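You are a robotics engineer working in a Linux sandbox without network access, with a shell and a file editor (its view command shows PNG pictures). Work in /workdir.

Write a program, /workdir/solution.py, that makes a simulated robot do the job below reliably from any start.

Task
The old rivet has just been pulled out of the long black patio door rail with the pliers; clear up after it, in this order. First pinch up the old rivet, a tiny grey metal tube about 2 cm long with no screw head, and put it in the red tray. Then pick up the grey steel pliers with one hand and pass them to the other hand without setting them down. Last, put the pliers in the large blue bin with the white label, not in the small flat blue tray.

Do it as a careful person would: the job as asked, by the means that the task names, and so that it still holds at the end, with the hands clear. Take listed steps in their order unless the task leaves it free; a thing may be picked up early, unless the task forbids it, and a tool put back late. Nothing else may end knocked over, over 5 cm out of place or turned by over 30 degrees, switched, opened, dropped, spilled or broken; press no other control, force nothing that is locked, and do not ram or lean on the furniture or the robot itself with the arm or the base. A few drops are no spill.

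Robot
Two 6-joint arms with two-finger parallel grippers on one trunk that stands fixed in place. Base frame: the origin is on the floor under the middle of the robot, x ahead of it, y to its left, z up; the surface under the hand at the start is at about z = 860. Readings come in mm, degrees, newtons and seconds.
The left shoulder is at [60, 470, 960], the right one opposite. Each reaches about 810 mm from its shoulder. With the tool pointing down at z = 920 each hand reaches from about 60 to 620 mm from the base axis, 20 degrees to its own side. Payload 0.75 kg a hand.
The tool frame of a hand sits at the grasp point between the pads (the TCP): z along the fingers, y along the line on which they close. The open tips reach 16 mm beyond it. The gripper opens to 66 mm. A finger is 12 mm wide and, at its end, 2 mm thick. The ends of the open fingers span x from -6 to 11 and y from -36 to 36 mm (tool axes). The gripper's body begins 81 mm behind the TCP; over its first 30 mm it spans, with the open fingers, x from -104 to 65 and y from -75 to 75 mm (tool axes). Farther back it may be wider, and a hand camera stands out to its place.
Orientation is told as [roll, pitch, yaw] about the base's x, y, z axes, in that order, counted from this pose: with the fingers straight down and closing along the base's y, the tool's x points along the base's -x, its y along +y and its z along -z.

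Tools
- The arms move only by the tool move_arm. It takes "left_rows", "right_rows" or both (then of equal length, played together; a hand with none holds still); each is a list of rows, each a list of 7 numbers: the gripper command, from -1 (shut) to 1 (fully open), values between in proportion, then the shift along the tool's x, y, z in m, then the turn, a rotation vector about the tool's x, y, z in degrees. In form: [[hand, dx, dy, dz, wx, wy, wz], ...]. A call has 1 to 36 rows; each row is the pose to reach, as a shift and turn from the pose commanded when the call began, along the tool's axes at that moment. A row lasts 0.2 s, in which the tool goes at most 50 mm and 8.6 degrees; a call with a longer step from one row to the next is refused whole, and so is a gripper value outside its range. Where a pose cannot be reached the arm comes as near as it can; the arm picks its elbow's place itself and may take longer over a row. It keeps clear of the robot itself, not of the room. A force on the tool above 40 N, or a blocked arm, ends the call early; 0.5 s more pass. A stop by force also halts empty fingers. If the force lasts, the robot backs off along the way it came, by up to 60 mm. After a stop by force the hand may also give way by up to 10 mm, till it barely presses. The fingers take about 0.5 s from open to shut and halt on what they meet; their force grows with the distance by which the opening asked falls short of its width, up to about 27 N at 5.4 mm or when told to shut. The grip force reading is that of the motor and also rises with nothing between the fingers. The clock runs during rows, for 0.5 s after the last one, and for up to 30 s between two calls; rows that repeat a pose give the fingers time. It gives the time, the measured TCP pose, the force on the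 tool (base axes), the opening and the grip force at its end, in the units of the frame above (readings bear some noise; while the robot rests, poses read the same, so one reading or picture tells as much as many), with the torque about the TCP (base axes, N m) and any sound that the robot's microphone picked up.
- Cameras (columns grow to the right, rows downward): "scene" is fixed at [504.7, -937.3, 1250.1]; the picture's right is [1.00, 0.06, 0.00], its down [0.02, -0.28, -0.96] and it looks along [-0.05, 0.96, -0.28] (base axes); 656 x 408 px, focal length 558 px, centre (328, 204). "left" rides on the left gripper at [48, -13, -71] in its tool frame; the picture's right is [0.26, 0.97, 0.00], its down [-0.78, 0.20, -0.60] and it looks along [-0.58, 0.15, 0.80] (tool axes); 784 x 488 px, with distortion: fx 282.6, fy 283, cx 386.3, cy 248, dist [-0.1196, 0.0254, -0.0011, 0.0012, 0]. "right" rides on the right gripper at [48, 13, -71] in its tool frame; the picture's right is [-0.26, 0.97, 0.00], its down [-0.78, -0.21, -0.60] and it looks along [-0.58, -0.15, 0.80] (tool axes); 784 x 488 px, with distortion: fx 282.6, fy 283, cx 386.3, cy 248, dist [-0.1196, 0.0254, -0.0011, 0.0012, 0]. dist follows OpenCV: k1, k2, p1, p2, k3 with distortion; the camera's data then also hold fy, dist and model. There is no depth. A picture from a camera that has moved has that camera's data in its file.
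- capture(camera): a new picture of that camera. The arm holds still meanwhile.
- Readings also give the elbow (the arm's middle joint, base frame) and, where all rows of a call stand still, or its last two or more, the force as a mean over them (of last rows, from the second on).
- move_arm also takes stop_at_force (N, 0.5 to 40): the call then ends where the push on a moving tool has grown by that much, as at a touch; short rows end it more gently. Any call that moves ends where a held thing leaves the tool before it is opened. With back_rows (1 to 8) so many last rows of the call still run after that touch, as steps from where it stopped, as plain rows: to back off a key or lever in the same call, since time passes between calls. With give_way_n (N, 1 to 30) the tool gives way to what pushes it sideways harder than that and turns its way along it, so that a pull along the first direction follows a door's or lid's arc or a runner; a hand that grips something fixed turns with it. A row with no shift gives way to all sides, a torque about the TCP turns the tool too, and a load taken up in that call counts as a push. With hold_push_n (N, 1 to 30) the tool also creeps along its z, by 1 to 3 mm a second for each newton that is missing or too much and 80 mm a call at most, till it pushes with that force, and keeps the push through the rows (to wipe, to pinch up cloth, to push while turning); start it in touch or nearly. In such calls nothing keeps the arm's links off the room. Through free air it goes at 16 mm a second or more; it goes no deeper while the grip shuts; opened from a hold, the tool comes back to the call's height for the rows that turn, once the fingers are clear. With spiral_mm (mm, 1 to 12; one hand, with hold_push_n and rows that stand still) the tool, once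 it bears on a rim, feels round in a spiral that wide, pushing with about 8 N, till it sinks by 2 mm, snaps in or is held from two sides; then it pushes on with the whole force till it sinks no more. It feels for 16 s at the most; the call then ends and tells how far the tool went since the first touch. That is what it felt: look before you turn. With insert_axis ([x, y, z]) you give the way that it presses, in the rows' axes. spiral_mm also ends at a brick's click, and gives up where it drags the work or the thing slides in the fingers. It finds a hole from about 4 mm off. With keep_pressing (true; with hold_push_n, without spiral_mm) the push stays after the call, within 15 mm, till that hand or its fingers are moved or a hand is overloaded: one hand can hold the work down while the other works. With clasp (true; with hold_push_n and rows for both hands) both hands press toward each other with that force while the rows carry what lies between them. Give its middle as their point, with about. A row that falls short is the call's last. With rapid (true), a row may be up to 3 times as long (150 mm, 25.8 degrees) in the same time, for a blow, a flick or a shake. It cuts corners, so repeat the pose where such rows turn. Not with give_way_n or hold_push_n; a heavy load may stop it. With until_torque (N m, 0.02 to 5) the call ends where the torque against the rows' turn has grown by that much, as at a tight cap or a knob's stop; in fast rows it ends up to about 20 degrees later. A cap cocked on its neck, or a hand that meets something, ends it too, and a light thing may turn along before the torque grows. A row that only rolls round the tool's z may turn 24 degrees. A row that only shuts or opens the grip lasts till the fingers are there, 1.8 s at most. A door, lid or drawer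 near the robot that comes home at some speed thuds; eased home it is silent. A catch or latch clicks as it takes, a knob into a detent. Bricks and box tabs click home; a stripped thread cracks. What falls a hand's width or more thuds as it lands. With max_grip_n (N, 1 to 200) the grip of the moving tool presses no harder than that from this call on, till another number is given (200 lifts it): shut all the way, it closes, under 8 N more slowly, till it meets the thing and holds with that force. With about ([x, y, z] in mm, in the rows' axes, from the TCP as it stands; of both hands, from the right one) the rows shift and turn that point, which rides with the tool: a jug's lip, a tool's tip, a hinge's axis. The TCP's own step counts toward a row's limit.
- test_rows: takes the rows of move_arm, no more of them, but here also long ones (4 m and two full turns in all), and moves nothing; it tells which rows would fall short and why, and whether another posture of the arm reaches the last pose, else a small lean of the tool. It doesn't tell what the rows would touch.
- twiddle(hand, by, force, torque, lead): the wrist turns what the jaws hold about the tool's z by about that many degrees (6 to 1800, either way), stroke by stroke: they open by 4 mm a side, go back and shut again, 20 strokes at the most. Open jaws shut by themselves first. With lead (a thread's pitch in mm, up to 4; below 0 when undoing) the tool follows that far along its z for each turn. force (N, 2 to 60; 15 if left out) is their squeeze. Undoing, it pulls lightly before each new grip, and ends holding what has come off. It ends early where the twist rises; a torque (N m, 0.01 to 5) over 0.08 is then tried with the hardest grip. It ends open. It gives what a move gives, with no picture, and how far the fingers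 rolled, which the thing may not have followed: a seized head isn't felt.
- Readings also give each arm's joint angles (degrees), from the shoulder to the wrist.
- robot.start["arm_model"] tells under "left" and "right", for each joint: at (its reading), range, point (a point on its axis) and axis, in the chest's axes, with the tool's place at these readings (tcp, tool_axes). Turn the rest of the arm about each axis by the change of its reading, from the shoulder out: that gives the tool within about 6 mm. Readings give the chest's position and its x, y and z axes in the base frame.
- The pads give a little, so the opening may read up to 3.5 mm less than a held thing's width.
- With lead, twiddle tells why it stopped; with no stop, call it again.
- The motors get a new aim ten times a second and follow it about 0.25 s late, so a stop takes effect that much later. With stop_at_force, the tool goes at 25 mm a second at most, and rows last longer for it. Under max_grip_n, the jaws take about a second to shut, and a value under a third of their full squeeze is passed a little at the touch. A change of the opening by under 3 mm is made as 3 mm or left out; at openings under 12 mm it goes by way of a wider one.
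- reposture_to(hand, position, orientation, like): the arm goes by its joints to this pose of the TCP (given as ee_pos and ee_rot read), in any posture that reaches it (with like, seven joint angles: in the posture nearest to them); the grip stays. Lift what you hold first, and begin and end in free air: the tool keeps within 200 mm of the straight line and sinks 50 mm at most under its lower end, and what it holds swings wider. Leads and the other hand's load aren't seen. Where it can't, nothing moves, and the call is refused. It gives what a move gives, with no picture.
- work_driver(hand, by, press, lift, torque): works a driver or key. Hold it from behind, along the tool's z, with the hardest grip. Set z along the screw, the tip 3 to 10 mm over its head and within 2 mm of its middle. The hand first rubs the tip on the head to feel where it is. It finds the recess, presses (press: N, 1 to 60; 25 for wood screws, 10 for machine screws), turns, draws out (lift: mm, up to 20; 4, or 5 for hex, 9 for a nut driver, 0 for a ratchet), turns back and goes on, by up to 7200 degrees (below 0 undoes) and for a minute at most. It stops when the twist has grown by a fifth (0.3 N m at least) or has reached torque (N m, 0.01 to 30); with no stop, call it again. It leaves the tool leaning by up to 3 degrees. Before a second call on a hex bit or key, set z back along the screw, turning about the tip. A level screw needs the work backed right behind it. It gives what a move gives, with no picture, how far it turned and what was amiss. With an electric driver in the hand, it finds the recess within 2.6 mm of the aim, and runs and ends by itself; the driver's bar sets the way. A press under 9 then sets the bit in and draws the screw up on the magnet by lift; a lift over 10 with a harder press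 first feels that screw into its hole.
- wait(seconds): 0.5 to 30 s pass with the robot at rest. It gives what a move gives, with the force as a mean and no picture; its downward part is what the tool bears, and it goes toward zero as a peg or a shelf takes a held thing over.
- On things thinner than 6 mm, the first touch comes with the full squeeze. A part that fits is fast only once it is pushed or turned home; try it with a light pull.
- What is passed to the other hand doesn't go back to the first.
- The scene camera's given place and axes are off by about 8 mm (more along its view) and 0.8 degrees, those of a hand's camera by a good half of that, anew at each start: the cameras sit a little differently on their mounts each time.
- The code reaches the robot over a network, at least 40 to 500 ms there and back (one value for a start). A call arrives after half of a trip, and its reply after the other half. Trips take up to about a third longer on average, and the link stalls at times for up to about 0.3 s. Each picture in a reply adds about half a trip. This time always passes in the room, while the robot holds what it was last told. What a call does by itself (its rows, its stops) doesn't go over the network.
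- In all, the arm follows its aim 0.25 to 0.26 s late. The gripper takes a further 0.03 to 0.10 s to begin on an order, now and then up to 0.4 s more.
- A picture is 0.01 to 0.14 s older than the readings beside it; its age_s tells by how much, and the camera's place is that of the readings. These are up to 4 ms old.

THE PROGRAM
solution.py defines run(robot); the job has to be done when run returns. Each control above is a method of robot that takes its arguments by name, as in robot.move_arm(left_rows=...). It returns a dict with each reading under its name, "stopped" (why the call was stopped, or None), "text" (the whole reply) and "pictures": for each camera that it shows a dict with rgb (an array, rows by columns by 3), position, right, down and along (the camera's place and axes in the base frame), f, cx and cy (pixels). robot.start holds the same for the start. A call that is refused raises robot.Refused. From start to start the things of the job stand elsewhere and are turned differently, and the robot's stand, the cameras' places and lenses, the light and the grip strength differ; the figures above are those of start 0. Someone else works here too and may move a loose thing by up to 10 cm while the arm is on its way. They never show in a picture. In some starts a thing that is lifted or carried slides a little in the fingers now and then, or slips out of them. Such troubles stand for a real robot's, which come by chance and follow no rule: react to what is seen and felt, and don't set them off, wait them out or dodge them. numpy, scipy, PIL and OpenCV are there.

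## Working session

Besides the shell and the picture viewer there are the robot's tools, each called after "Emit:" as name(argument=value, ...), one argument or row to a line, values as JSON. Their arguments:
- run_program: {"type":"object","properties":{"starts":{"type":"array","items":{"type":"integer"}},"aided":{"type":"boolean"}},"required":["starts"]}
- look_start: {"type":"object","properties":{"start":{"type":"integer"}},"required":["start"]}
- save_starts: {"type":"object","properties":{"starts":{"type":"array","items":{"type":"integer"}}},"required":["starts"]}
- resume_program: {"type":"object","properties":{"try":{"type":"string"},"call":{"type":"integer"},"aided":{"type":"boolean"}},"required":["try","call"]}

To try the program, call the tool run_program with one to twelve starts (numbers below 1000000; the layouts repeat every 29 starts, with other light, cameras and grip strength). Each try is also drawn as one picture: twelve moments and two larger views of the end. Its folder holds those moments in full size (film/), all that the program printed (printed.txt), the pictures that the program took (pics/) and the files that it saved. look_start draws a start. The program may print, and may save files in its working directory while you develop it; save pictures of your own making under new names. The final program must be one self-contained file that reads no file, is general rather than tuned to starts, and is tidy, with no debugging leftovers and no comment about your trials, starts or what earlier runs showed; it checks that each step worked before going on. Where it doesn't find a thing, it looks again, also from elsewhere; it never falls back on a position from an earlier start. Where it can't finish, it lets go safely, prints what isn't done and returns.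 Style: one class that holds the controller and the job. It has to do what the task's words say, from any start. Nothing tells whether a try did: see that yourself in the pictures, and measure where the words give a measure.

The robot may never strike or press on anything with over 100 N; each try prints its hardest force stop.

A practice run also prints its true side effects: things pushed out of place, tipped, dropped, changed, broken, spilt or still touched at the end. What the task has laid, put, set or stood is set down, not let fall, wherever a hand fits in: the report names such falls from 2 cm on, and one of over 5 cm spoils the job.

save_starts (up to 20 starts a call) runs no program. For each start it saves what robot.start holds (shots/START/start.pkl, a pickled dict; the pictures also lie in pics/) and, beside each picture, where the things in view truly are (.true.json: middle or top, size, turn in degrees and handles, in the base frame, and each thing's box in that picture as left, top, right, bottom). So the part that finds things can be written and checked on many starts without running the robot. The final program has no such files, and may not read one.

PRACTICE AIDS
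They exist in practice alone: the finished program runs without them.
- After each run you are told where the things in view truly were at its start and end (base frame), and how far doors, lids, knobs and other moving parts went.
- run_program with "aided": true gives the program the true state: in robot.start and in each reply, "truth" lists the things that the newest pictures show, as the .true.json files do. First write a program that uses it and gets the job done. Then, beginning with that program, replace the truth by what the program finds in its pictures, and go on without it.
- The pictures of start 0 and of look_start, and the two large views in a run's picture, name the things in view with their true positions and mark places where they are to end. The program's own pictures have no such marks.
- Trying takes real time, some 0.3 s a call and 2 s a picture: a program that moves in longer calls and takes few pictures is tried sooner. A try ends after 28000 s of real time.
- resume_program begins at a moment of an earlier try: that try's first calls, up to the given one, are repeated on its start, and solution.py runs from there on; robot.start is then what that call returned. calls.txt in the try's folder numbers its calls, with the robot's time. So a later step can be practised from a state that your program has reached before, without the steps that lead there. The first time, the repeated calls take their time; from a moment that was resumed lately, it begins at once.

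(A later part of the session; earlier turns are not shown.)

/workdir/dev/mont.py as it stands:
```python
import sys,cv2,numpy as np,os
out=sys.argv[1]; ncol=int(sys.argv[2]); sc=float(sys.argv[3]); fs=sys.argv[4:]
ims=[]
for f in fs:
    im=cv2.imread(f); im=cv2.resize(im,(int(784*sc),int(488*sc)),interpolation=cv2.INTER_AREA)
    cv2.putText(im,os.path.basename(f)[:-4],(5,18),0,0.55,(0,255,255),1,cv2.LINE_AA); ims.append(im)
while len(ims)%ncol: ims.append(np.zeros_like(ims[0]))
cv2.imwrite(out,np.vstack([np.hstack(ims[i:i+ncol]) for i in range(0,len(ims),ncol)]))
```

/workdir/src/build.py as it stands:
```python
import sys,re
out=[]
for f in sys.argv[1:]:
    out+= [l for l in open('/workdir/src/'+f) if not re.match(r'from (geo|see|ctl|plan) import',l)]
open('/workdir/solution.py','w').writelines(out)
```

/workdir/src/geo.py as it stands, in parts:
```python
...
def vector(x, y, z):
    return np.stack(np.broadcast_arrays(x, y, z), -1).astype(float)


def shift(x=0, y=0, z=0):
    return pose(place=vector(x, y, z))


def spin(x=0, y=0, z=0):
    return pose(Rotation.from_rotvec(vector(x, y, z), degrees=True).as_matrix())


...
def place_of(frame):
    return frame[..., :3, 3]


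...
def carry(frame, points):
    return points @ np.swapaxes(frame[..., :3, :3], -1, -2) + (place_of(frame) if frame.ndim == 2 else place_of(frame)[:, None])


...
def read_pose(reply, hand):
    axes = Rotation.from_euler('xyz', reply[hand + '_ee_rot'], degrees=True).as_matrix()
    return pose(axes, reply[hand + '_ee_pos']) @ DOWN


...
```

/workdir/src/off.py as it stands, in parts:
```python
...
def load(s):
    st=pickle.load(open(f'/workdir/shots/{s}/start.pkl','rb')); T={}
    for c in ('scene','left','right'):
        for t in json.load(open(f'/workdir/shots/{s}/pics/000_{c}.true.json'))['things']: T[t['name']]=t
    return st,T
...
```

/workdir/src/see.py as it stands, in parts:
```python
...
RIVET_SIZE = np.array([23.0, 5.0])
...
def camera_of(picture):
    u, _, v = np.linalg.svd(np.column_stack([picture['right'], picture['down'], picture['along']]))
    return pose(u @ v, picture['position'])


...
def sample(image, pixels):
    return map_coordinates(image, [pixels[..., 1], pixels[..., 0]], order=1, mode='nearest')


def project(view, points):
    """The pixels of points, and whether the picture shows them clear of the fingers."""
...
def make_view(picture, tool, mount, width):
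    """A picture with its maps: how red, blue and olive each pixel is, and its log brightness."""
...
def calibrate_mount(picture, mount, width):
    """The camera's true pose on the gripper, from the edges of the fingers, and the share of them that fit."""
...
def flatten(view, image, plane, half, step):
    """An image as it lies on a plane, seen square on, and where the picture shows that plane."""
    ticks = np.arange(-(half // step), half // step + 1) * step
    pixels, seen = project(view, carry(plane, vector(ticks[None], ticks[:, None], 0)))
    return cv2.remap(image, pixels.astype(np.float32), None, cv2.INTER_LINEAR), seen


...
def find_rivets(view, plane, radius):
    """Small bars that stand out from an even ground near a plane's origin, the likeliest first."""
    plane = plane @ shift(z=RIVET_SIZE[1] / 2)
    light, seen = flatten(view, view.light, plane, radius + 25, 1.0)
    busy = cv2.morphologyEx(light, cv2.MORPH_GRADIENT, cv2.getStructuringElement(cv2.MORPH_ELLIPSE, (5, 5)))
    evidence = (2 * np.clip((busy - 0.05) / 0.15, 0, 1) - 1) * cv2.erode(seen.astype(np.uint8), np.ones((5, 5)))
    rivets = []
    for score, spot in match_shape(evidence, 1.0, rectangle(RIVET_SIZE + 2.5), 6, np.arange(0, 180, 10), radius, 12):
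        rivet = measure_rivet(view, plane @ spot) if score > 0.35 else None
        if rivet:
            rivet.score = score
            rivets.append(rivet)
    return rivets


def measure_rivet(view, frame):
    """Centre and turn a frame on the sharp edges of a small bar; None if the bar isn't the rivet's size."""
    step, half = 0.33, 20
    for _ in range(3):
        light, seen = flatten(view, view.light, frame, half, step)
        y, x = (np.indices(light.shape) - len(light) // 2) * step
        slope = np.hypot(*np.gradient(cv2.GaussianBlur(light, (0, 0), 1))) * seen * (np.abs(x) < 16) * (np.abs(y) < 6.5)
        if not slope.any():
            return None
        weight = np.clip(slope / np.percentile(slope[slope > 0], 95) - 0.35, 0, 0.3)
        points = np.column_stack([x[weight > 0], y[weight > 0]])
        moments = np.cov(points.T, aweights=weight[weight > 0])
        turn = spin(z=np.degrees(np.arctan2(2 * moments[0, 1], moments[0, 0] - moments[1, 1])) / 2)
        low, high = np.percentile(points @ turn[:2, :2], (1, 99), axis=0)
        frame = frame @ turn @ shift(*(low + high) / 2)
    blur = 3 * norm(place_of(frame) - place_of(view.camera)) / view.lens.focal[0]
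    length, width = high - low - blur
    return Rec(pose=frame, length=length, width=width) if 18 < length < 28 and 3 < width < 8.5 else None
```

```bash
        points = hand_points(FULL_OPENING) if load is None else np.vstack([hand_points(FULL_OPENING), carry(load, pliers_points())])
        path = np.linspace(self.joints(hand), self.joints_for(hand, goal), 40)
        arc = np.sin(np.linspace(0, np.pi, 40))[:, None] * [0, -2, 0, 0, 0, 0]
        for _ in range(15):
            lowest = carry(forward(hand.chain, path), points)[..., 2].min(1)
            if lowest.min() > min(lowest[0], lowest[-1], BENCH_Z + TRAVEL_HEIGHT) - 3:
                break
            path = path + arc
        return self.follow(hand, path, pace)

    def park(self, hand):
        if norm(place_of(self.tool(hand)) - place_of(hand.home)) > 30:
            self.rise(hand)
            hand.opening = FULL_OPENING
            self.travel(hand, hand.home)

    def touch(self, hand, goal):
        """Bring the fingertips down at a pose until they rest on what lies there, pressing lightly."""
        step = pose(place=3.5 * unit(goal[:3, 2] - UP))
        if not self.slide(hand, goal @ shift(z=-2), 0.35, free=False):
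            return False
        for _ in range(7):
            before = self.tip(hand)[2]
            if not self.send(hand, [step @ hand.aim] * 2):
                return False
            if before - self.tip(hand)[2] < 1.0 and self.state[hand.name + '_contact_force'][2] > 7:
                break
        press = 5 + 16 * abs(goal[2, 1])
        return self.send(hand, [shift(z=-press) @ forward(hand.chain, self.joints(hand) + hand.sag)] * 2)

    def grip(self, hand, opening):
        hand.opening = float(np.clip(opening, 0, FULL_OPENING))
        return self.send(hand, [hand.aim] * 4)

    def holds(self, hand, widths):
        return hand.opening == 0 and widths[0] < self.width(hand) < widths[1]

    # Looking

    def view_of(self, hand, picture):
        tool = turned(hand.tilt, camera_of(picture) @ inv(hand.nominal))
        return make_view(picture, tool, hand.mount, self.width(hand))

    def look(self, hand):
        return self.view_of(hand, self.robot.capture(camera=hand.name)['pictures'][hand.name])

    def level(self, hand, view, frame):
        """Learn the hand's true tilt from a thing that lies flat; returns that thing's corrected frame."""
        turn = spin(*np.degrees(np.cross(frame[:3, 2], UP)))[:3, :3]
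        hand.tilt = turn @ hand.tilt
        correction = turned(turn, view.tool) @ inv(view.tool)
        view.tool, view.camera = correction @ view.tool, correction @ view.camera
        return correction @ frame

    def see_boxes(self, hand, view):
        """Update the places of the tray and the bin; returns the kinds that the view shows."""
        shown = []
        for kind in sorted(BOXES, key=lambda kind: -getattr(view, kind).sum()):
            box = find_box(view, kind, WORK_AREA, 400, (4, 0.7 if shown else 2.5))
            if box and tilt_of(box.pose) < 9:
                self.boxes[kind] = box.pose if shown else self.level(hand, view, box.pose)
                shown.append(kind)
        return shown

    def see_clutter(self, view):
        (low, low_seen), (high, high_seen) = (flatten(view, view.clutter, WORK_AREA @ shift(z=z), MAP_HALF, MAP_STEP) for z in (10, 35))
        solid = cv2.morphologyEx(((low > 0.5) & (high > 0.5)).astype(np.uint8), cv2.MORPH_OPEN, np.ones((3, 3))) > 0
        self.clutter = np.where(low_seen & high_seen, solid, self.clutter)

    def gaze(self, hand, target, distance=240, aside=0):
        """Look at a place on the bench from above, past the open fingertips."""
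        self.park(self.other(hand))
        self.rise(hand)
        hand.opening = FULL_OPENING
        eye, way = place_of(hand.mount), place_of(target) - hand.chain.shoulder
        trial = grid(yaw=np.degrees(np.arctan2(way[1], way[0])) + aside + np.array([-30, 0, 30]), pitch=range(-40, 21, 5))
        tools = (shift(target[0, 3], target[1, 3], BENCH_Z) @ spin(z=trial.yaw) @ spin(y=trial.pitch) @ DOWN
                 @ shift(*-(eye + distance * unit(TIP - eye))))
        cost = lack(self.room(hand, tools), 20, 10) + ((trial.pitch - 5) / 20) ** 2 + ((trial.yaw - trial.yaw.mean()) / 30) ** 2
        cost += lack(tools[:, 2, 3], BENCH_Z + TRAVEL_HEIGHT + 15, 5)
        self.travel(hand, tools[cost.argmin()])
        view = self.look(hand)
        view.boxes = self.see_boxes(hand, view)
        self.see_clutter(view)
        return view

    def outlooks(self, hand, hint):
        """Views from ever more places: of the place where a thing is expected, then of the whole work area."""
        if hint is not None:
            yield self.gaze(hand, hint), hint
        for aside, (x, y) in product((0, -45), SURVEY_SPOTS):
            spot = shift(x, y, BENCH_Z)
            yield self.gaze(self.left if y > 0 else self.right, spot, aside=aside * np.sign(y)), spot

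    def locate_box(self, hand, kind):
        for view, _ in self.outlooks(hand, self.boxes.get(kind)):
            if kind in view.boxes:
                return self.boxes[kind]
        raise LookupError(f'the {kind} was not found')

    def inside(self, kind, frame, margin=0):
        return kind in self.boxes and (np.abs(place_of(inv(self.boxes[kind]) @ frame)[:2]) < BOXES[kind][:2] / 2 - margin).all()

    # Choosing poses

    def crowding(self, points, within=None):
        """A cost for sets of points that come near the tray, the bin or other things on the bench."""
        cost = sum(lack(box_gap(box, BOXES[kind], points, kind == within).min(-1), 11, 2.5) for kind, box in self.boxes.items())
        free = cv2.distanceTransform((~self.clutter).astype(np.uint8), cv2.DIST_L2, 3) * MAP_STEP
        side = sample(free, (points - place_of(WORK_AREA))[..., :2] / MAP_STEP + len(free) // 2)
        return cost + lack(np.maximum(side, points[..., 2] - BENCH_Z - 50).min(-1), 20, 8)

    def choose(self, hand, tools, cost, opening, within=None):
        """The index and the cost of the best of some tool poses for a hand."""
        room = self.room(hand, tools)
        cost = cost + lack(room, 12, 10) + lack(room, 0, 0.7)
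        short = np.argsort(cost)[:1500]
        points = hand_points(opening)
        placed = carry(tools[short], points)
        cost = cost[short] + self.crowding(placed, within) + lack(placed[:, points[:, 2] < -70, 2].min(1), BENCH_Z + 35, 5)
        return short[cost.argmin()], cost.min()

    def holder_of(self, frame):
        return next((kind for kind in BOXES if self.inside(kind, frame)), None)

    def rivet_grasp(self, hand, rivet):
        """The tool's pose for pinching the rivet, in the frame of the ground under it, and its cost."""
        trial = grid(yaw=[turn + skew for turn in (0, 180) for skew in (-24, -12, 0, 12, 24)], pitch=range(-40, 41, 5), roll=range(-32, 33, 4))
        grasps = on_ground(leaning(trial.yaw, trial.pitch, trial.roll), RIVET_OPENING)
        twist = self.joints_for(hand, rivet @ grasps)[:, 5]
        cost = (trial.roll / 12) ** 2 + (trial.pitch / 25) ** 2 + (np.sin(np.radians(trial.yaw)) / 0.2) ** 2 + (twist / 200) ** 2
        best, cost = self.choose(hand, rivet @ grasps, cost, RIVET_OPENING, self.holder_of(rivet))
        return grasps[best], cost

    def rivet_drop(self, hand):
        """The tool's pose for leaving the rivet, in the frame of the tray, and its cost."""
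        tray = self.boxes['tray']
        way = place_of(tray) - hand.chain.shoulder
        yaw = np.degrees(np.arctan2(way[1], way[0])) - yaw_of(tray)
        trial = grid(back=(0, 15, 30), yaw=(-30, 0, 30), pitch=range(-45, 1, 3), lift=(0, 6, 12))
        drops = spin(z=yaw) @ shift(-trial.back, 0, BOX_WALL + trial.lift) @ on_ground(leaning(trial.yaw, trial.pitch, 0), 6)
        cost = (trial.back / 20) ** 2 + (trial.yaw / 40) ** 2 + (trial.pitch / 30) ** 2 + (trial.lift / 7) ** 2
        best, cost = self.choose(hand, tray @ drops, cost, 16, 'tray')
        return drops[best], cost

    def pliers_grasp(self, hand, pliers, wanted):
        """The best grasp of the lying pliers; those not of the wanted kind only serve to draw them nearer."""
        options = []
        for kind, (xs, sides, rolls, opening) in PLIERS_GRASPS.items():
            trial = grid(x=xs, side=sides, yaw=(0, 180), pitch=range(-40, 41, 5), roll=range(-rolls, rolls + 1, 4))
            lines = grip_line(trial.x, trial.side, pliers.hinge)
            grasps = shift(z=-PLIERS_THICKNESS / 2) @ on_ground(leaning(trial.yaw, trial.pitch, trial.roll), opening)
            tools = pliers.pose @ lines @ grasps
            cost = ((trial.roll / (0.4 * rolls)) ** 2 + (trial.pitch / 25) ** 2 + ((trial.x - xs[0]) / 25) ** 2 + trial.yaw / 300
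                    + (self.joints_for(hand, tools)[:, 5] / 250) ** 2 + 6 * (kind != wanted))
            best, cost = self.choose(hand, tools, cost, opening, self.holder_of(pliers.pose @ shift(PLIERS_BALANCE)))
            options.append(Rec(kind=kind, x=trial.x[best], side=trial.side[best], tool=grasps[best], opening=opening, cost=cost))
        return min(options, key=lambda option: option.cost)

    def stowing(self, held):
        """The best of the given holds and the left tool's pose for laying the pliers down, in the frame of the bin."""
        trial = grid(hold=range(len(held)), way=range(4), slope=(-5, 0, 5, 10), roll=range(-15, 16, 5), lift=(0, 4, 8, 12, 16, 20, 25, 30, 36))
        hold = trial.hold.astype(int)
        lying = diagonals()[trial.way.astype(int)] @ shift(PLIERS_BALANCE) @ spin(y=-trial.slope) @ spin(x=trial.roll) @ shift(-PLIERS_BALANCE)
        tools = lying @ inv(held)[hold]
        lowest = np.minimum(carry(lying, pliers_points())[..., 2].min(1), carry(tools, fingertips(44))[..., 2].min(1))
        raised = shift(z=BOX_WALL + 1 + trial.lift - lowest)
        tools, fall = raised @ tools, (raised @ lying @ shift(PLIERS_BALANCE))[:, 2, 3] - BOX_WALL - PLIERS_THICKNESS / 2
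        cost = ((fall / 7) ** 2 + lack(-fall, -38, 1) + ((180 - tilt_of(tools)) / 30) ** 2
                + (self.joints_for(self.left, self.boxes['bin'] @ tools)[:, 5] / 150) ** 2)
        best, cost = self.choose(self.left, self.boxes['bin'] @ tools, cost, 44, 'bin')
        return Rec(held=held[hold[best]], tool=tools[best], fall=fall[best], cost=cost)

    def meeting(self, given, taken):
        """Where the pliers are to hang between the hands, as the frame that faces the left hand."""
        trial = grid(x=(420, 470), y=(-90, -30, 30), z=(230, 270), yaw=range(-30, 31, 15), tip=range(-20, 31, 10), turn=range(-40, 41, 20))
        upright = pose(np.column_stack([UP, [1, 0, 0], [0, 1, 0]]))
        frames = (shift(trial.x, trial.y, BENCH_Z + trial.z) @ spin(z=trial.yaw) @ spin(x=trial.tip) @ spin(y=trial.turn) @ upright
                  @ shift(-PLIERS_BALANCE))
        giver, taker = frames @ FLIP @ inv(given), frames @ inv(taken)
        cost = (trial.yaw / 40) ** 2 + (trial.turn / 30) ** 2 + ((trial.tip - 10) / 20) ** 2 + trial.z / 100 + ((trial.y + 30) / 100) ** 2
        for hand, tools in ((self.right, giver), (self.left, taker), (self.left, taker @ shift(z=-110))):
            joints = self.joints_for(hand, tools)
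            cost += lack(self.room(hand, tools), 30, 8) + lack(joints[:, 4], 30, 8) + ((joints[:, 3] / 150) ** 2 + (joints[:, 5] / 200) ** 2)
            cost += lack(carry(tools, np.vstack([hand_points(FULL_OPENING), [0, 0, -hand.chain.hand]]))[..., 2].min(1), BENCH_Z + 120, 10)
        return frames[cost.argmin()]

    # The rivet

    def rivet_near(self, view, spot, radius):
        """The ground under the likeliest rivet that a view shows near a spot, or None."""
        ground = levelled(spot, BENCH_Z + (BOX_WALL if self.holder_of(spot) else 0))
        for rivet in find_rivets(view, ground, radius):
            pixel = project(view, carry(rivet.pose, np.array([[0, -8.0, 0], [0, 8.0, 0]])))[0]
            if sample(view.bin, pixel).mean() < 0.5 or self.inside('bin', rivet.pose):
                return rivet.pose @ shift(z=-RIVET_SIZE[1] / 2)
        return None

    def locate_rivet(self, hand):
        for view, spot in self.outlooks(hand, self.rivet_at):
            rivet = self.rivet_near(view, spot, 190)
            if rivet is not None:
                return rivet
        raise LookupError('the rivet was not found')

    def pinch_rivet(self, hand, rivet):
        """Go down on the rivet, looking again on the way. True if it ends up between the fingers."""
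        grasp, _ = self.rivet_grasp(hand, rivet)
        self.park(self.other(hand))
        self.rise(hand)
        hand.opening = RIVET_OPENING
        self.travel(hand, rivet @ grasp @ shift(z=-TRAVEL_HEIGHT))
        for height, tolerance in ((55, 30), (18, 10)):
            self.settle(hand, rivet @ grasp @ shift(z=-height))
            seen = self.rivet_near(self.look(hand), rivet, 40)
            if seen is None or apart(seen, rivet) > tolerance:
                return False
            seen = seen if seen[:3, 0] @ rivet[:3, 0] > 0 else seen @ spin(z=180)
            if abs(turn_of(inv(rivet) @ seen)[2]) > 25:
                return False
            self.rivet_at = rivet = seen
        if not self.touch(hand, rivet @ grasp):
            return False
        self.grip(hand, 0)
        self.rise(hand, 75)
        return self.holds(hand, RIVET_WIDTHS)

    def leave_rivet(self, hand):
        """Carry the rivet over and set it down on the tray's floor. False if it was lost on the way."""
        for height in (140, 60):
            drop, _ = self.rivet_drop(hand)
            goal = shift(z=height) @ self.boxes['tray'] @ drop
            (self.travel if height > 100 else self.slide)(hand, goal)
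            if not self.holds(hand, RIVET_WIDTHS):
                return False
            self.see_boxes(hand, self.look(hand))
        drop, _ = self.rivet_drop(hand)
        self.settle(hand, shift(z=45) @ self.boxes['tray'] @ drop, 5)
        self.slide(hand, shift(z=2) @ self.boxes['tray'] @ drop, 0.4)
        held = self.holds(hand, RIVET_WIDTHS)
        self.grip(hand, 16)
        self.rivet_at = self.boxes['tray']
        return held

    def clear_rivet(self):
        hand = self.right
        for _ in range(8):
            self.rivet_at = rivet = self.locate_rivet(hand)
            if self.inside('tray', rivet):
                return
            for kind in set(BOXES) - set(self.boxes):
                self.locate_box(hand, kind)
            hand = min((self.right, self.left), key=lambda hand: self.rivet_grasp(hand, rivet)[1] + self.rivet_drop(hand)[1] + (hand is self.left))
            if self.pinch_rivet(hand, rivet):
                self.leave_rivet(hand)
        raise LookupError('the rivet could not be put in the tray')

    # The pliers

    def locate_pliers(self, hand):
        for view, spot in self.outlooks(hand, self.pliers_at):
            pliers = find_pliers(view, levelled(spot, BENCH_Z + 4) @ shift(-PLIERS_MIDDLE), 200, hinges=(2, 11), doubt=(4, 1.5 if view.boxes else 2.5))
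            if pliers:
                self.pliers_at = pliers.pose @ shift(PLIERS_MIDDLE)
                return pliers
        raise LookupError('the pliers were not found')

    def grasp_pliers(self, hand, pliers, grasp):
        """Go down on the pliers, looking again on the way. Returns their pose in the tool's frame, or None."""
        def goal(back=0):
            return pliers.pose @ grip_line(grasp.x, grasp.side, pliers.hinge) @ grasp.tool @ shift(z=-back)

        self.park(self.other(hand))
        self.travel(hand, goal(TRAVEL_HEIGHT + 20))
        for back, opening, tolerance, doubt in ((75, FULL_OPENING, 30, (4, 2)), (24, grasp.opening, 10, (1.5, 0.7))):
            hand.opening = opening
            self.settle(hand, goal(back))
            seen = find_pliers(self.look(hand), pliers.pose, tolerance, 15, (pliers.hinge,), doubt=doubt)
            if seen is None:
                return None
            pliers = seen
        if not self.touch(hand, goal()):
            return None
        self.grip(hand, 0)
        if not self.holds(hand, HANDLE_WIDTHS if grasp.side else BODY_WIDTHS):
            self.grip(hand, grasp.opening)
            return None
        return inv(goal()) @ pliers.pose

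    def draw_nearer(self, hand, pliers, grasp):
        """Slide the gripped pliers over free bench toward the hand's shoulder, and let go."""
        way = hand.chain.shoulder - place_of(pliers.pose)
        trial = grid(length=range(30, 111, 20), angle=np.arctan2(way[1], way[0]) + np.radians(range(-75, 76, 15)))
        moves = vector(trial.length * np.cos(trial.angle), trial.length * np.sin(trial.angle), 0)
        points = carry(pliers.pose, pliers_points(pliers.hinge))
        swept = np.concatenate([points + part * moves[:, None] for part in (0.5, 1)], 1)
        beyond = norm((place_of(pliers.pose @ shift(-75)) + moves - hand.chain.shoulder)[:, :2], axis=1) - 650
        tools = pose(place=moves + [0, 0, 4]) @ self.tool(hand)
        cost = self.crowding(swept) + self.crowding(carry(tools, hand_points(grasp.opening))) + (np.maximum(beyond, 0) / 25) ** 2 + trial.length / 100
        self.slide(hand, tools[cost.argmin()], 0.35)
        self.slide(hand, shift(z=-4) @ tools[cost.argmin()], 0.35, free=False)
        self.grip(hand, grasp.opening)
        self.pliers_at = pose(place=moves[cost.argmin()]) @ self.pliers_at

    def take_pliers(self, hand, wanted):
        """Pick the pliers up from where they lie. Returns their pose in the tool's frame and the grasp."""
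        for _ in range(8):
            pliers = self.locate_pliers(hand)
            grasp = self.pliers_grasp(hand, pliers, wanted)
            held = self.grasp_pliers(hand, pliers, grasp)
            if held is None:
                continue
            if grasp.kind != wanted:
                self.draw_nearer(hand, pliers, grasp)
                continue
            self.slide(hand, shift(z=TRAVEL_HEIGHT) @ self.tool(hand), 0.5)
            if self.holds(hand, HANDLE_WIDTHS if grasp.side else BODY_WIDTHS):
                return held, grasp
        raise LookupError('the pliers could not be picked up')

    def pass_pliers(self, given, grasp):
        """Hand the pliers from right to left. Returns their pose in the left tool's frame, or None."""
        left, right = self.left, self.right
        holds = inv(shift(TAKE_AT, 0, -TAKE_DEPTH) @ leaning(180, -np.arange(0, 37, 4.0), 0))
        taken = self.stowing(holds).held
        frame = self.meeting(given, taken)
        self.travel(right, frame @ FLIP @ inv(given), given, 0.6)
        if not self.holds(right, HANDLE_WIDTHS):
            return None
        pliers = Rec(pose=self.tool(right) @ given @ FLIP, hinge=5.0)
        left.opening = FULL_OPENING
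        self.travel(left, pliers.pose @ inv(taken) @ shift(z=-110))

        def goal(back=0):
            return pliers.pose @ spin(z=grasp.side * pliers.hinge / 2) @ inv(taken) @ shift(z=-back)

        for back, radius, lifts, doubt in ((70, 40, (-12, 0, 12), (8, 10)), (30, 14, (0,), (4, 4))):
            self.settle(left, goal(back))
            pliers = find_pliers(self.look(left), pliers.pose, radius, 15, (0, 11, 22), lifts, doubt) or pliers
        self.settle(left, goal())
        self.look(left)
        self.grip(left, 0)
        if not self.holds(left, BODY_WIDTHS):
            return None
        self.grip(right, 22)
        self.slide(right, self.tool(right) @ shift(z=-100))
        self.park(right)
        return taken if self.holds(left, BODY_WIDTHS) else None

    def stow_pliers(self, held):
        """Lay the pliers along the bin's diagonal. False if they were lost on the way."""
        left = self.left
        plan = self.stowing(held[None])
        for height in (150, 100, 72):
            goal = shift(z=height - plan.fall / 2) @ self.boxes['bin'] @ plan.tool
            self.travel(left, goal, held, 0.6) if height > 100 else self.settle(left, goal)
            if not self.holds(left, BODY_WIDTHS):
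                return False
            view = self.look(left)
            self.see_boxes(left, view)
            seen = find_pliers(view, view.tool @ held, 16, 10, (0,), doubt=(3, 8))
            held = inv(view.tool) @ seen.pose if seen else held
            plan = self.stowing(held[None])
        self.settle(left, shift(z=68 - plan.fall / 2) @ self.boxes['bin'] @ plan.tool)
        self.slide(left, shift(z=20) @ self.boxes['bin'] @ plan.tool, 0.4)
        self.look(left)
        self.slide(left, self.boxes['bin'] @ plan.tool, 0.3)
        self.look(left)
        self.grip(left, self.width(left) + 14)
        self.slide(left, shift(z=TRAVEL_HEIGHT) @ self.tool(left))
        self.pliers_at = self.boxes['bin']
        return True

    def clear_pliers(self):
        held, grasp = self.take_pliers(self.right, 'handle')
        held = self.pass_pliers(held, grasp)
        if held is None:
            raise LookupError('pass failed')
        self.stow_pliers(held)
        self.locate_pliers(self.left)

    def first_look(self):
        for hand in (self.left, self.right):
            view = self.view_of(hand, self.robot.start['pictures'][hand.name])
            self.see_boxes(hand, view)
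            self.see_clutter(view)
            rivet = self.rivet_near(view, WORK_AREA, 300)
            pliers = find_pliers(view, WORK_AREA @ shift(z=4), 350)
            self.rivet_at = self.rivet_at if rivet is None else rivet
            self.pliers_at = self.pliers_at if pliers is None else pliers.pose @ shift(PLIERS_MIDDLE)

    def run(self):
        try:
            self.first_look()
            self.clear_rivet()
            self.clear_pliers()
        except LookupError as trouble:
            print('Not done:', trouble)
        self.park(self.left)
        self.park(self.right)


def run(robot):
    Job(robot).run()
E
python3 - <<'E'
s=open('/workdir/src/plan.py').read()
s=s.replace("# Planning\n",'''# Planning

WORK_AREA = shift(550, -50, BENCH_Z)
MAP_HALF, MAP_STEP = 500, 5.0
SURVEY_SPOTS = [(400, -40), (400, 110), (420, -220), (600, -280), (620, -80), (600, 110), (760, -200)]
TRAVEL_HEIGHT = 110.0
RIVET_OPENING = 22.0
RIVET_WIDTHS, HANDLE_WIDTHS, BODY_WIDTHS = (1.5, 7.5), (3.0, 12.0), (21.0, 44.0)
# Kinds of grasp: places along the pliers with the best first, sides (0: across both halves), largest roll, opening.
PLIERS_GRASPS = {'handle': ((-76, -84, -92, -100), (-1, 1), 32, 24.0), 'balance': ((-36,), (0,), 8, 58.0),
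                 'head': ((-10, 10), (0,), 8, 54.0), 'handle end': ((-115, -135), (-1, 1), 32, 24.0)}
TAKE_AT, TAKE_DEPTH = -36.0, 8.0
FLIP = spin(x=180)

''')
a=s.index("def handle_line"); b=s.index("def diagonals")
s=s[:a]+'''def fingertips(width):
    return np.array([(x, side * (width / 2 + 2.2), TIP[2]) for x in (-2.2, 7.7) for side in (-1, 1)])


def on_ground(tools, width):
    """Tools raised so that the lowest corner of their fingertips is at z = 0."""
    return shift(z=-carry(tools, fingertips(width))[..., 2].min(-1)) @ tools


def grip_line(x, side, hinge):
    """The frame of a handle's middle line at x (side 0: of the line between the halves), in the frame of the pliers."""
    marks, offsets = [-134, -114, -94, -74, -54], [22.5, 23.0, 21.8, 19.2, 15.4]
    slope = (np.interp(x + 4, marks, offsets) - np.interp(x - 4, marks, offsets)) / 8
    return spin(z=-side * hinge / 2) @ shift(x, side * np.interp(x, marks, offsets)) @ spin(z=side * np.degrees(slope))


'''+s[b:]
open('/workdir/src/plan.py','w').write(s)
s=open('/workdir/src/dbg.py').read()
s=s.replace("mount=hand.mount,width","mount=hand.mount,tilt=hand.tilt,width")
s=s.replace("self.tip(hand)-carry(forward(hand.chain,path[-1]),TIP),'dq',np.round(10*(path[-1]-path[0])).astype(int),'eq',np.round(100*(self.joints(hand)-path[-1])).astype(int))","carry(read_pose(self.state,hand.name),TIP)-carry(forward(hand.chain,path[-1]),TIP),'q',np.round(path[-1]).astype(int))")
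s+='''def tracem(name):
    f=getattr(Job,name)
    def g(self,*a,**k):
        if name[:5] not in('rivet','plier','stowi','meeti','level'): log('>>',name,*[brief(x) for x in a])
        r=f(self,*a,**k); log('<<',name,*([brief(x) for x in r] if isinstance(r,tuple) else [brief(r)]),*([turn_of(pose(a[0].tilt))] if name=='level' else [])); return r
    setattr(Job,name,g)
for n in('rivet_grasp','rivet_drop','pliers_grasp','stowing','meeting','level','pinch_rivet','leave_rivet','locate_rivet','locate_pliers','grasp_pliers','draw_nearer','pass_pliers','stow_pliers','touch'):
    if hasattr(Job,n): tracem(n)
def run(robot):
    j=Job(Spy(robot)); log('mounts',j.left.quality,place_of(j.left.mount),j.right.quality,place_of(j.right.mount)); j.run()
'''
open('/workdir/src/dbg.py','w').write(s)
E
cat > fake.py <<'E'
# offline smoke test: perfect arm, pictures stay those of the start
import sys,pickle,runpy,os,numpy as np
os.makedirs('/tmp/fk',exist_ok=True); os.chdir('/tmp/fk')
M=runpy.run_path('/workdir/solution.py'); st=pickle.load(open(f'/workdir/shots/{sys.argv[1]}/start.pkl','rb'))
class R:
    start=st; Refused=RuntimeError
j=M['Job'](M['Spy'](R())); j.first_look(); b=M['brief']
print({k:b(v) for k,v in j.boxes.items()},b(j.rivet_at),b(j.pliers_at))
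if j.rivet_at is not None:
    for h in(j.left,j.right): j.rivet_grasp(h,j.rivet_at); j.rivet_drop(h)
pl=M['Rec'](pose=j.pliers_at@M['shift'](58),hinge=11); g=j.pliers_grasp(j.right,pl,'handle')
inv=np.linalg.inv; given=inv(M['grip_line'](g.x,g.side,11)@g.tool)
t=j.stowing(inv(M['shift'](-36,0,-8)@M['leaning'](180,-np.arange(0,37,4.),0))).held; f=j.meeting(given,t)
print(j.joints_for(j.right,f@M['FLIP']@inv(given)),j.joints_for(j.left,f@inv(t)))
print(open('log.txt').read())
E
python3 build.py geo.py see.py plan.py ctl.py dbg.py; time python3 fake.py 0
```

```text
{'tray': '<[ 451.  -224.9  861.3] [ 0.   0.  95.6]>', 'bin': '<[514.2 -20.  857.3] [ -0.3  -0.4 149.2]>'} <[ 479.9 -144.1  863. ] [0.  0.  5.3]> <[ 639.6 -292.8  874.2] [   0.3    1.6 -169.4]>
[ 30.5  24.   87.2  89.1  60.1 -93.5] [ 37.4  35.1  50.2  54.1  61.2 116. ]
[0]    find_box tray {pose=<[ 412.6 -247.7  851.4] [ 2.1 -0.3 91.8]> hinge=0.00 shown=0.81 fit=0.92 score=0.73}
[0] << level <[ 421.7 -248.7  857.6] [ 0.  -0.  91.8]> [-0.2 -2.1  0. ]
[0]    find_box bin {pose=<[514.2 -20.  857.3] [ -0.3  -0.4 149.2]> hinge=0.00 shown=0.65 fit=0.99 score=0.57}
[0]    find_rivets [{pose=<[445.3 202.4 865.5] [ 0.   0.  79.7]> length=26.50 width=6.46 score=0.71}, {pose=<[596.1 -36.9 865.5] [ 0.   0.  59.3]> length=26.36 width=4.62 score=0.66}]
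[0]    find_pliers None
[0]    find_box tray {pose=<[ 448.2 -232.   859.7] [ 0.7  1.3 95.6]> hinge=0.00 shown=1.00 fit=0.98 score=0.93}
[0] << level <[ 451.  -224.9  861.3] [ 0.   0.  95.6]> [ 1.4 -0.5  0. ]
[0]    find_box bin None
[0]    find_rivets [{pose=<[595.1 -83.2 865.5] [  0.    0.  153.5]> length=25.70 width=4.24 score=0.66}, {pose=<[ 479.9 -144.1  865.5] [0.  0.  5.3]> length=26.56 width=3.21 score=0.64}, {pose=<[ 524.  -152.3  865.5] [  0.    0.  105.7]> length=26.12 width=6.16 score=0.62}, {pose=<[ 530.1 -203.7  865.5] [ 0.   0.  95.3]> length=26.37 width=4.26 score=0.62}, {pose=<[ 527.3 -173.2  865.5] [ 0.   0.  95.3]> length=26.25 width=3.60 score=0.61}, {pose=<[ 532.1 -225.   865.5] [ 0.   0.  95.8]> length=26.67 width=4.25 score=0.60}, {pose=<[ 459.3 -147.6  865.5] [0.  0.  5.5]> length=26.56 width=6.63 score=0.58}, {pose=<[ 434.5 -149.   865.5] [0.  0.  9.1]> length=26.90 width=4.13 score=0.56}]
[0]    find_pliers {pose=<[ 582.6 -303.5  872.6] [   0.3    1.6 -169.4]> hinge=11.14 shown=1.00 fit=0.97 score=0.45}
[0] << rivet_grasp <[-6.9  8.7 21. ] [-148.   40. -180.]> 214.51
[0] << rivet_drop <[36.3 16.  20. ] [180.   45.   23.7]> 946.00
[0] << rivet_grasp <[-8.7  0.5 18.8] [-172.   40. -168.]> 109.39
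[0] << rivet_drop <[ 1.2 -2.4 19.4] [-180.     0.   116.5]> 0.00
[0] << pliers_grasp {kind=handle x=-76.00 side=1.00 tool=<[ 5.5  0.  13. ] [180. -10. 180.]> opening=24.00 cost=0.59}
[0] << stowing {held=<[30.7 -0.  -7.6] [180.  28.   0.]> tool=<[ 20.8 -27.6  38.2] [180.  23. -53.]> fall=23.03 cost=15.41}
[0] << meeting <[ 470.  -30. 1132.] [-90. -90.   0.]>
/workdir/src/fake.py:13: UserWarning: Gimbal lock detected. Setting third angle to zero since it is not possible to uniquely determine all angles.
  t=j.stowing(inv(M['shift'](-36,0,-8)@M['leaning'](180,-np.arange(0,37,4.),0))).held; f=j.meeting(given,t)

real	0m5.772s
user	0m5.073s
sys	0m0.509s
```

```bash
cd /workdir/src && python3 - <<'E'
s=open('see.py').read()
a=s.index("def measure_rivet")
s=s[:a]+'''def measure_rivet(view, frame):
    """Centre and turn a frame on the sharp edges of a small bar; None unless it is grey, stands alone and has the rivet's size."""
    step, half = 0.33, 22
    for _ in range(3):
        light, seen = flatten(view, view.light, frame, half, step)
        y, x = (np.indices(light.shape) - len(light) // 2) * step
        slope = np.hypot(*np.gradient(cv2.GaussianBlur(light, (0, 0), 1))) * seen
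        window = seen & (np.abs(x) < 16) & (np.abs(y) < 6.5)
        if window.sum() < 2000:
            return None
        slope /= np.percentile(slope[window], 95) + 1e-6
        weight = np.clip(slope - 0.35, 0, 0.3) * window
        points = np.column_stack([x[weight > 0], y[weight > 0]])
        if len(points) < 20:
            return None
        moments = np.cov(points.T, aweights=weight[weight > 0])
        turn = spin(z=np.degrees(np.arctan2(2 * moments[0, 1], moments[0, 0] - moments[1, 1])) / 2)
        low, high = np.percentile(points @ turn[:2, :2], (1, 99), axis=0)
        frame = frame @ turn @ shift(*(low + high) / 2)
    blur = 3 * norm(place_of(frame) - place_of(view.camera)) / view.lens.focal[0]
    length, width = high - low - blur
    ends = max((slope[(side * x > 14 + blur) & (np.abs(y) < 5)] > 0.4).mean() for side in (-1, 1))
    sides = sorted((slope[(side * y > 6 + blur) & (np.abs(y) < 14) & (np.abs(x) < 18)] > 0.4).mean() for side in (-1, 1))
    middle = project(view, carry(frame, vector(np.linspace(-8, 8, 9), 0, 0)))[0]
    colour = max(sample(view.tray, middle).mean(), sample(view.bin, middle).mean())
    if 18 < length < 28 and 2.5 < width < 8.5 and ends < 0.08 and sides[0] < 0.03 and colour < 0.75:
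        return Rec(pose=frame, length=length, width=width, crowd=ends + sides[1])
    return None


'''
s=s.replace("""            rivets.append(rivet)
    return rivets""","""            rivets.append(rivet)
    return sorted(rivets, key=lambda rivet: rivet.crowd + abs(rivet.length - RIVET_SIZE[0]) / 30 - rivet.score / 2)""")
open('see.py','w').write(s)
E
cat > off2.py <<'E'
from off import *
for s in range(29):
    st,T=load(s); out=str(s)
    for h in('right','left'):
        p=st['pictures'][h]; tool=read_pose(st,h); m,q=calibrate_mount(p,inv(tool)@camera_of(p),66); v=make_view(p,tool,m,66)
        c=T.get('old hollow rivet',{'centre':[0,0,0]})['centre']
        out+=' | '+' '.join(f"{r.score:.2f}:{norm(place_of(r.pose)-c):.0f}({r.length:.0f}x{r.width:.0f},{r.crowd:.2f})" for r in find_rivets(v,shift(550,-50,860),300))
    print(out)
E
python3 off2.py; python3 build.py geo.py see.py plan.py ctl.py dbg.py
```

```text
0 |  | 
1 |  | 0.59:22(23x5,0.00)
2 |  | 0.63:238(27x7,0.08)
3 | 0.60:280(25x5,0.04) | 0.63:229(28x8,0.09)
4 |  | 
5 |  | 
6 |  | 
7 |  | 
8 |  | 
9 |  | 
10 |  | 
11 |  | 
12 |  | 
13 |  | 
14 |  | 
15 |  | 
16 |  | 
17 |  | 
18 |  | 
19 |  | 
20 | 0.74:17(23x6,0.00) | 
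21 | 0.70:33(23x7,0.00) | 
22 | 0.59:8(23x8,0.00) | 
23 |  | 
24 | 0.59:310(25x5,0.01) | 0.64:6(24x6,0.00)
25 |  | 
26 |  | 
27 |  | 
28 | 0.56:306(26x5,0.04) | 
```

Emit:
run_program(
  starts=[0],
  aided=true,
)

```text
start 0: the program ran to its end; ended at 208 s after 89 calls; force stops 0; side effects: slip-joint pliers was let fall 2 cm into its place; picture: runs/008_start0/film.png
truly, at the start (base frame, mm): old hollow rivet middle [370.0, -30.0, 862.0], turned -90.0 degrees; red scrap tray middle [428.0, -235.0, 875.0], turned 95.0 degrees; slip-joint pliers middle [610.0, -294.0, 866.0], turned -165.0 degrees; blue roller bin middle [510.0, -7.0, 890.0], turned 151.0 degrees; old slotted screw middle [379.0, 154.0, 898.0], turned 0.0 degrees; worn door roller middle [369.0, 192.0, 896.0], turned -91.0 degrees; worn wheel at the rail's vice end middle [359.0, 213.0, 897.0], turned to 0.0 degrees (shut 0.0, open 360.0); driver chuck middle [353.0, -328.0, 885.0], turned to -0.0 degrees (shut 0.0, open 360.0); torque collar middle [352.0, -356.0, 885.0], turned to 80.0 degrees (shut 0.0, open 240.0); direction switch middle [319.0, -406.0, 885.0], slid to 14.0 (shut 0.0, open 14.0); driver trigger middle [389.0, -394.0, 885.0], slid to -0.0 (shut 0.0, open 8.0); cordless driver middle [399.0, -420.0, 885.0], turned 86.0 degrees; deck board offcut middle [388.0, 334.0, 872.0], turned -90.0 degrees; orange front battery latch middle [493.0, -398.0, 885.0], turned to -0.0 degrees (shut 0.0, open 7.0); orange-latched battery middle [483.0, -426.0, 885.0], turned 86.0 degrees
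truly, at the end (base frame, mm): old hollow rivet middle [428.0, -235.0, 866.0], turned -61.0 degrees; red scrap tray middle [429.0, -235.0, 875.0], turned 95.0 degrees; slip-joint pliers middle [545.0, -36.0, 869.0], turned 101.0 degrees; blue roller bin middle [554.0, -44.0, 890.0], turned 150.0 degrees; direction switch middle [319.0, -406.0, 885.0], slid to 14.0 (shut 0.0, open 14.0); torque collar middle [352.0, -356.0, 885.0], turned to 80.0 degrees (shut 0.0, open 240.0); driver chuck middle [353.0, -328.0, 885.0], turned to -0.0 degrees (shut 0.0, open 360.0); cordless driver middle [399.0, -420.0, 885.0], turned 86.0 degrees; driver trigger middle [389.0, -394.0, 885.0], slid to -0.0 (shut 0.0, open 8.0); deck board offcut middle [388.0, 334.0, 872.0], turned -90.0 degrees; worn wheel at the rail's vice end middle [359.0, 213.0, 897.0], turned to 0.0 degrees (shut 0.0, open 360.0); worn door roller middle [369.0, 192.0, 896.0], turned -91.0 degrees; old slotted screw middle [379.0, 154.0, 898.0], turned 0.0 degrees; orange front battery latch middle [493.0, -398.0, 885.0], turned to -0.0 degrees (shut 0.0, open 7.0); patio door rail middle [379.0, 570.0, 898.0], turned -90.0 degrees; orange-latched battery middle [483.0, -426.0, 885.0], turned 86.0 degrees
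truly, parts that move: worn wheel at the rail's vice end turns from 0 (shut) to 360 (open) degrees: 0 at the start, 0 to 0 on the way, 0 at the end; driver chuck turns from 0 (shut) to 360 (open) degrees: -0 at the start, -0 to -0 on the way, -0 at the end; torque collar turns from 0 (shut) to 240 (open) degrees: 80 at the start, 80 to 80 on the way, 80 at the end; direction switch slides from 0 (shut) to 14 (open) mm: 14 at the start, 14 to 14 on the way, 14 at the end; driver trigger slides from 0 (shut) to 8 (open) mm: -0 at the start, -0 to -0 on the way, -0 at the end; orange front battery latch turns from 0 (shut) to 7 (open) degrees: -0 at the start, -0 to -0 on the way, -0 at the end; pliers handle turns from 0 (shut) to 26 (open) degrees: 11 at the start, -0 to 12.5 on the way, -0 at the end; nylon roller wheel turns from 0 (shut) to 360 (open) degrees: -0 at the start, -0 to -0 on the way, -0 at the end
solution.py:996: UserWarning: Gimbal lock detected. Setting third angle to zero since it is not possible to uniquely determine all angles.
  frame = self.meeting(given, taken)
```

```bash
cd /workdir/runs/008_start0; grep -v "move \|miss" log.txt | cut -c1-210 | sed 's/  */ /g; s/hinge=0.00 //'; python3 ../../dev/mont.py ../../src/m.png 4 0.5 $(ls pics/*.png | tail -n +4)
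```

```text
[0] mounts 0.61 [ 56.4 -11.4 -72.8] 0.90 [ 42. 14.4 -68.1]
[0] find_box tray {pose=<[ 412.6 -247.7 851.4] [ 2.1 -0.3 91.8]> shown=0.81 fit=0.92 score=0.73}
[0] << level <[ 421.7 -248.7 857.6] [ 0. -0. 91.8]> [-0.2 -2.1 0. ]
[0] find_box bin {pose=<[514.2 -20. 857.3] [ -0.3 -0.4 149.2]> shown=0.65 fit=0.99 score=0.57}
[0] find_rivets []
[0] find_pliers None
[0] find_box tray {pose=<[ 448.2 -232. 859.7] [ 0.7 1.3 95.6]> shown=1.00 fit=0.98 score=0.93}
[0] << level <[ 451. -224.9 861.3] [ 0. 0. 95.6]> [ 1.4 -0.5 0. ]
[0] find_box bin None
[0] find_rivets []
[0] find_pliers {pose=<[ 582.6 -303.5 872.6] [ 0.3 1.6 -169.4]> hinge=11.14 shown=1.00 fit=0.97 score=0.45}
[0] >> locate_rivet right
[3] find_box tray {pose=<[ 444.3 -227.6 855.9] [-2.1 -0.6 96. ]> shown=0.79 fit=0.97 score=0.73}
[3] << level <[ 438.4 -229.8 855. ] [-0. -0. 95.9]> [ 0.6 1.5 -0. ]
[3] find_box bin None
[3] find_rivets [{pose=<[372.3 -22.1 862.5] [0. 0. 0.2]> length=23.47 width=7.65 crowd=0.00 score=0.62}]
[3] << locate_rivet <[372.3 -22.1 860. ] [0. 0. 0.2]>
[3] << rivet_grasp <[-1.6 0. 17.8] [180. 15. 180.]> 0.47
[3] << rivet_drop <[ 1.2 -2.4 19.4] [180. 0. 116.5]> 0.00
[3] << rivet_grasp <[-1.6 0. 17.8] [180. 15. 180.]> 0.46
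[3] << rivet_drop <[36.7 15.2 20. ] [180. 45. 22.4]> 777.94
[3] >> pinch_rivet right <[372.3 -22.1 860. ] [0. 0. 0.2]>
[3] << rivet_grasp <[-1.6 0. 17.8] [180. 15. 180.]> 0.47
[6] find_rivets [{pose=<[371.9 -22.1 862.5] [0. 0. 1.3]> length=24.85 width=4.39 crowd=0.00 score=0.65}]
[8] find_rivets [{pose=<[370.8 -22.4 862.5] [0. 0. 0.4]> length=25.93 width=5.46 crowd=0.00 score=0.60}]
[8] >> touch right <[369.1 -22.4 877.8] [-180. 15. -179.6]>
[12] << touch True
[14] << pinch_rivet True
[14] >> leave_rivet right
[14] << rivet_drop <[ 1.2 -2.4 19.4] [180. 0. 116.5]> 0.00
[16] find_box tray {pose=<[ 433.1 -235.2 856.3] [-0.6 0.3 96.7]> shown=0.64 fit=1.00 score=0.65}
[16] << level <[ 431.3 -234.6 856.4] [-0. 0. 96.7]> [ 0.8 2.1 -0. ]
[16] find_box bin None
[16] << rivet_drop <[ 1.2 -2.4 19.4] [-180. 0. 115.7]> 0.00
[18] find_box tray {pose=<[ 430. -233.3 857.1] [-0.2 1. 97.4]> shown=0.47 fit=1.00 score=0.46}
[18] << level <[ 429.5 -232. 857.1] [-0. 0. 97.4]> [ 1.7 2.5 -0. ]
[18] find_box bin None
[18] << rivet_drop <[ 1.2 -2.4 19.4] [180. 0. 115.4]> 0.00
[21] << leave_rivet True
[21] >> locate_rivet right
[24] find_box tray {pose=<[ 432.5 -228.9 855.1] [ 2.3 -1.4 97.6]> shown=0.79 fit=0.93 score=0.78}
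[24] << level <[ 439.1 -231.9 857.3] [ 0. -0. 97.6]> [0.6 0. 0. ]
[24] find_box bin {pose=<[554.4 -32.7 863.7] [ -0.6 0.2 152.3]> shown=0.59 fit=0.84 score=0.55}
[24] find_rivets [{pose=<[ 436.4 -232.3 865.5] [ 0. 0. -147.6]> length=20.57 width=3.74 crowd=0.00 score=0.63}]
[24] << locate_rivet <[ 436.4 -232.3 863. ] [ 0. 0. -147.6]>
[24] >> locate_pliers right
[26] find_box bin None
[26] find_box tray None
[26] find_pliers {pose=<[ 562.6 -316.5 863.2] [ 1.2 1.2 -168.3]> hinge=10.99 shown=1.00 fit=0.96 score=0.58}
[26] << locate_pliers {pose=<[ 562.6 -316.5 863.2] [ 1.2 1.2 -168.3]> hinge=10.99 shown=1.00 fit=0.96 score=0.58}
[26] << pliers_grasp {kind=handle x=-76.00 side=1.00 tool=<[ 4.1 0. 13. ] [180. -5. 180.]> opening=24.00 cost=0.46}
[26] >> grasp_pliers right {pose=<[ 562.6 -316.5 863.2] [ 1.2 1.2 -168.3]> hinge=10.99 shown=1.00 fit=0.96 score=0.58} {kind=handle x=-76.00 side=1.00 tool=<[ 4.1 0. 13. ] [180. -5. 180.]> opening=24.0
[29] find_pliers {pose=<[ 558.1 -317.1 861. ] [ 1.6 2.2 -168.5]> hinge=10.51 shown=0.97 fit=0.93 score=0.59}
[33] find_pliers {pose=<[ 555.6 -317. 861.4] [ 1.5 2.1 -168. ]> hinge=10.26 shown=0.82 fit=0.76 score=0.47}
[33] >> touch right <[ 628.7 -326.9 877.7] [179. -7.4 -1.3]>
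[39] << touch True
[40] << grasp_pliers <[-74.7 -8.3 6.5] [178.8 4.9 166.5]>
[41] >> pass_pliers <[-74.7 -8.3 6.5] [178.8 4.9 166.5]> {kind=handle x=-76.00 side=1.00 tool=<[ 4.1 0. 13. ] [180. -5. 180.]> opening=24.00 cost=0.46}
[41] << stowing {held=<[ 27.1 -0. -11.2] [180. 36. 0.]> tool=<[ 22.5 -29.9 41.8] [180. 36. -53.]> fall=28.44 cost=31.92}
[41] << meeting <[ 420. -30. 1132.] [-90. -90. 0.]>
[47] find_pliers {pose=<[ 430.4 -42.4 1140.8] [-98.5 -84. 7.2]> hinge=0.91 shown=0.91 fit=0.76 score=0.46}
[51] find_pliers {pose=<[ 428.7 -42.4 1137.8] [-88.4 -84.6 -3.7]> hinge=1.35 shown=1.00 fit=0.64 score=0.42}
[57] << pass_pliers <[ 27.1 -0. -11.2] [180. 36. 0.]>
[57] >> stow_pliers <[ 27.1 -0. -11.2] [180. 36. 0.]>
[57] << stowing {held=<[ 27.1 -0. -11.2] [180. 36. 0.]> tool=<[ 22.5 -29.9 41.8] [180. 36. -53.]> fall=28.44 cost=31.92}
[60] find_box bin None
[60] find_box tray None
[60] find_pliers None
[60] << stowing {held=<[ 27.1 -0. -11.2] [180. 36. 0.]> tool=<[ 22.5 -29.9 41.8] [180. 36. -53.]> fall=28.44 cost=31.92}
[62] find_box bin None
[62] find_box tray None
[62] find_pliers None
[62] << stowing {held=<[ 27.1 -0. -11.2] [180. 36. 0.]> tool=<[ 22.5 -29.9 41.8] [180. 36. -53.]> fall=28.44 cost=31.92}
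[65] find_box bin None
[65] find_box tray None
[65] find_pliers None
[65] << stowing {held=<[ 27.1 -0. -11.2] [180. 36. 0.]> tool=<[ 22.5 -29.9 41.8] [180. 36. -53.]> fall=28.44 cost=31.92}
[72] << stow_pliers True
[72] >> locate_pliers left
[74] find_box bin {pose=<[557.7 -49.1 860.8] [ -0.2 0.7 147.8]> shown=0.70 fit=0.96 score=0.52}
[74] << level <[556.5 -48.8 859.5] [ -0. 0. 147.8]> [-0. -1.4 -0. ]
[74] find_box tray {pose=<[ 422.8 -237.8 859.1] [-0.1 -0.1 92. ]> shown=0.38 fit=0.87 score=0.29}
[74] find_pliers None
[78] find_box tray {pose=<[ 443.3 -229.7 858.3] [-0.3 0.4 95.6]> shown=0.71 fit=0.95 score=0.70}
[78] << level <[ 442.4 -228.6 856.6] [-0. 0. 95.6]> [1. 0.4 0. ]
[78] find_box bin {pose=<[563. -32.3 865.6] [ -0.5 0.9 151.1]> shown=0.56 fit=0.79 score=0.32}
[78] find_pliers None
[81] find_box bin {pose=<[552.5 -56. 859.4] [ 0.5 -0.2 148.1]> shown=1.00 fit=0.98 score=0.83}
[81] << level <[553.5 -55.2 859.7] [ 0. -0. 148.1]> [ 0.3 -1.8 -0. ]
[81] find_box tray None
[81] find_pliers None
[84] find_box tray {pose=<[ 438.9 -230.1 857.1] [ 0.4 -0.5 97.6]> shown=0.86 fit=0.92 score=0.77}
[84] << level <[ 440.2 -231.3 857.8] [ 0. -0. 97.6]> [ 0.6 -0.1 0. ]
[84] find_box bin {pose=<[557.7 -31.9 863.3] [ -1.1 0.4 153. ]> shown=0.71 fit=0.82 score=0.42}
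[84] find_pliers None
[86] find_box bin None
[86] find_box tray {pose=<[ 435.4 -239.1 852.4] [-1.7 2.1 96.2]> shown=0.40 fit=1.00 score=0.30}
[86] << level <[ 430.4 -234.1 857. ] [-0. 0. 96.3]> [ 2.5 1.8 -0. ]
[86] find_pliers None
[88] find_box bin None
[88] find_box tray None
[88] find_pliers {pose=<[544.7 39.7 859.1] [ 0.1 1.2 101.1]> hinge=1.24 shown=0.72 fit=0.60 score=0.40}
[88] << locate_pliers {pose=<[544.7 39.7 859.1] [ 0.1 1.2 101.1]> hinge=1.24 shown=0.72 fit=0.60 score=0.40}
```

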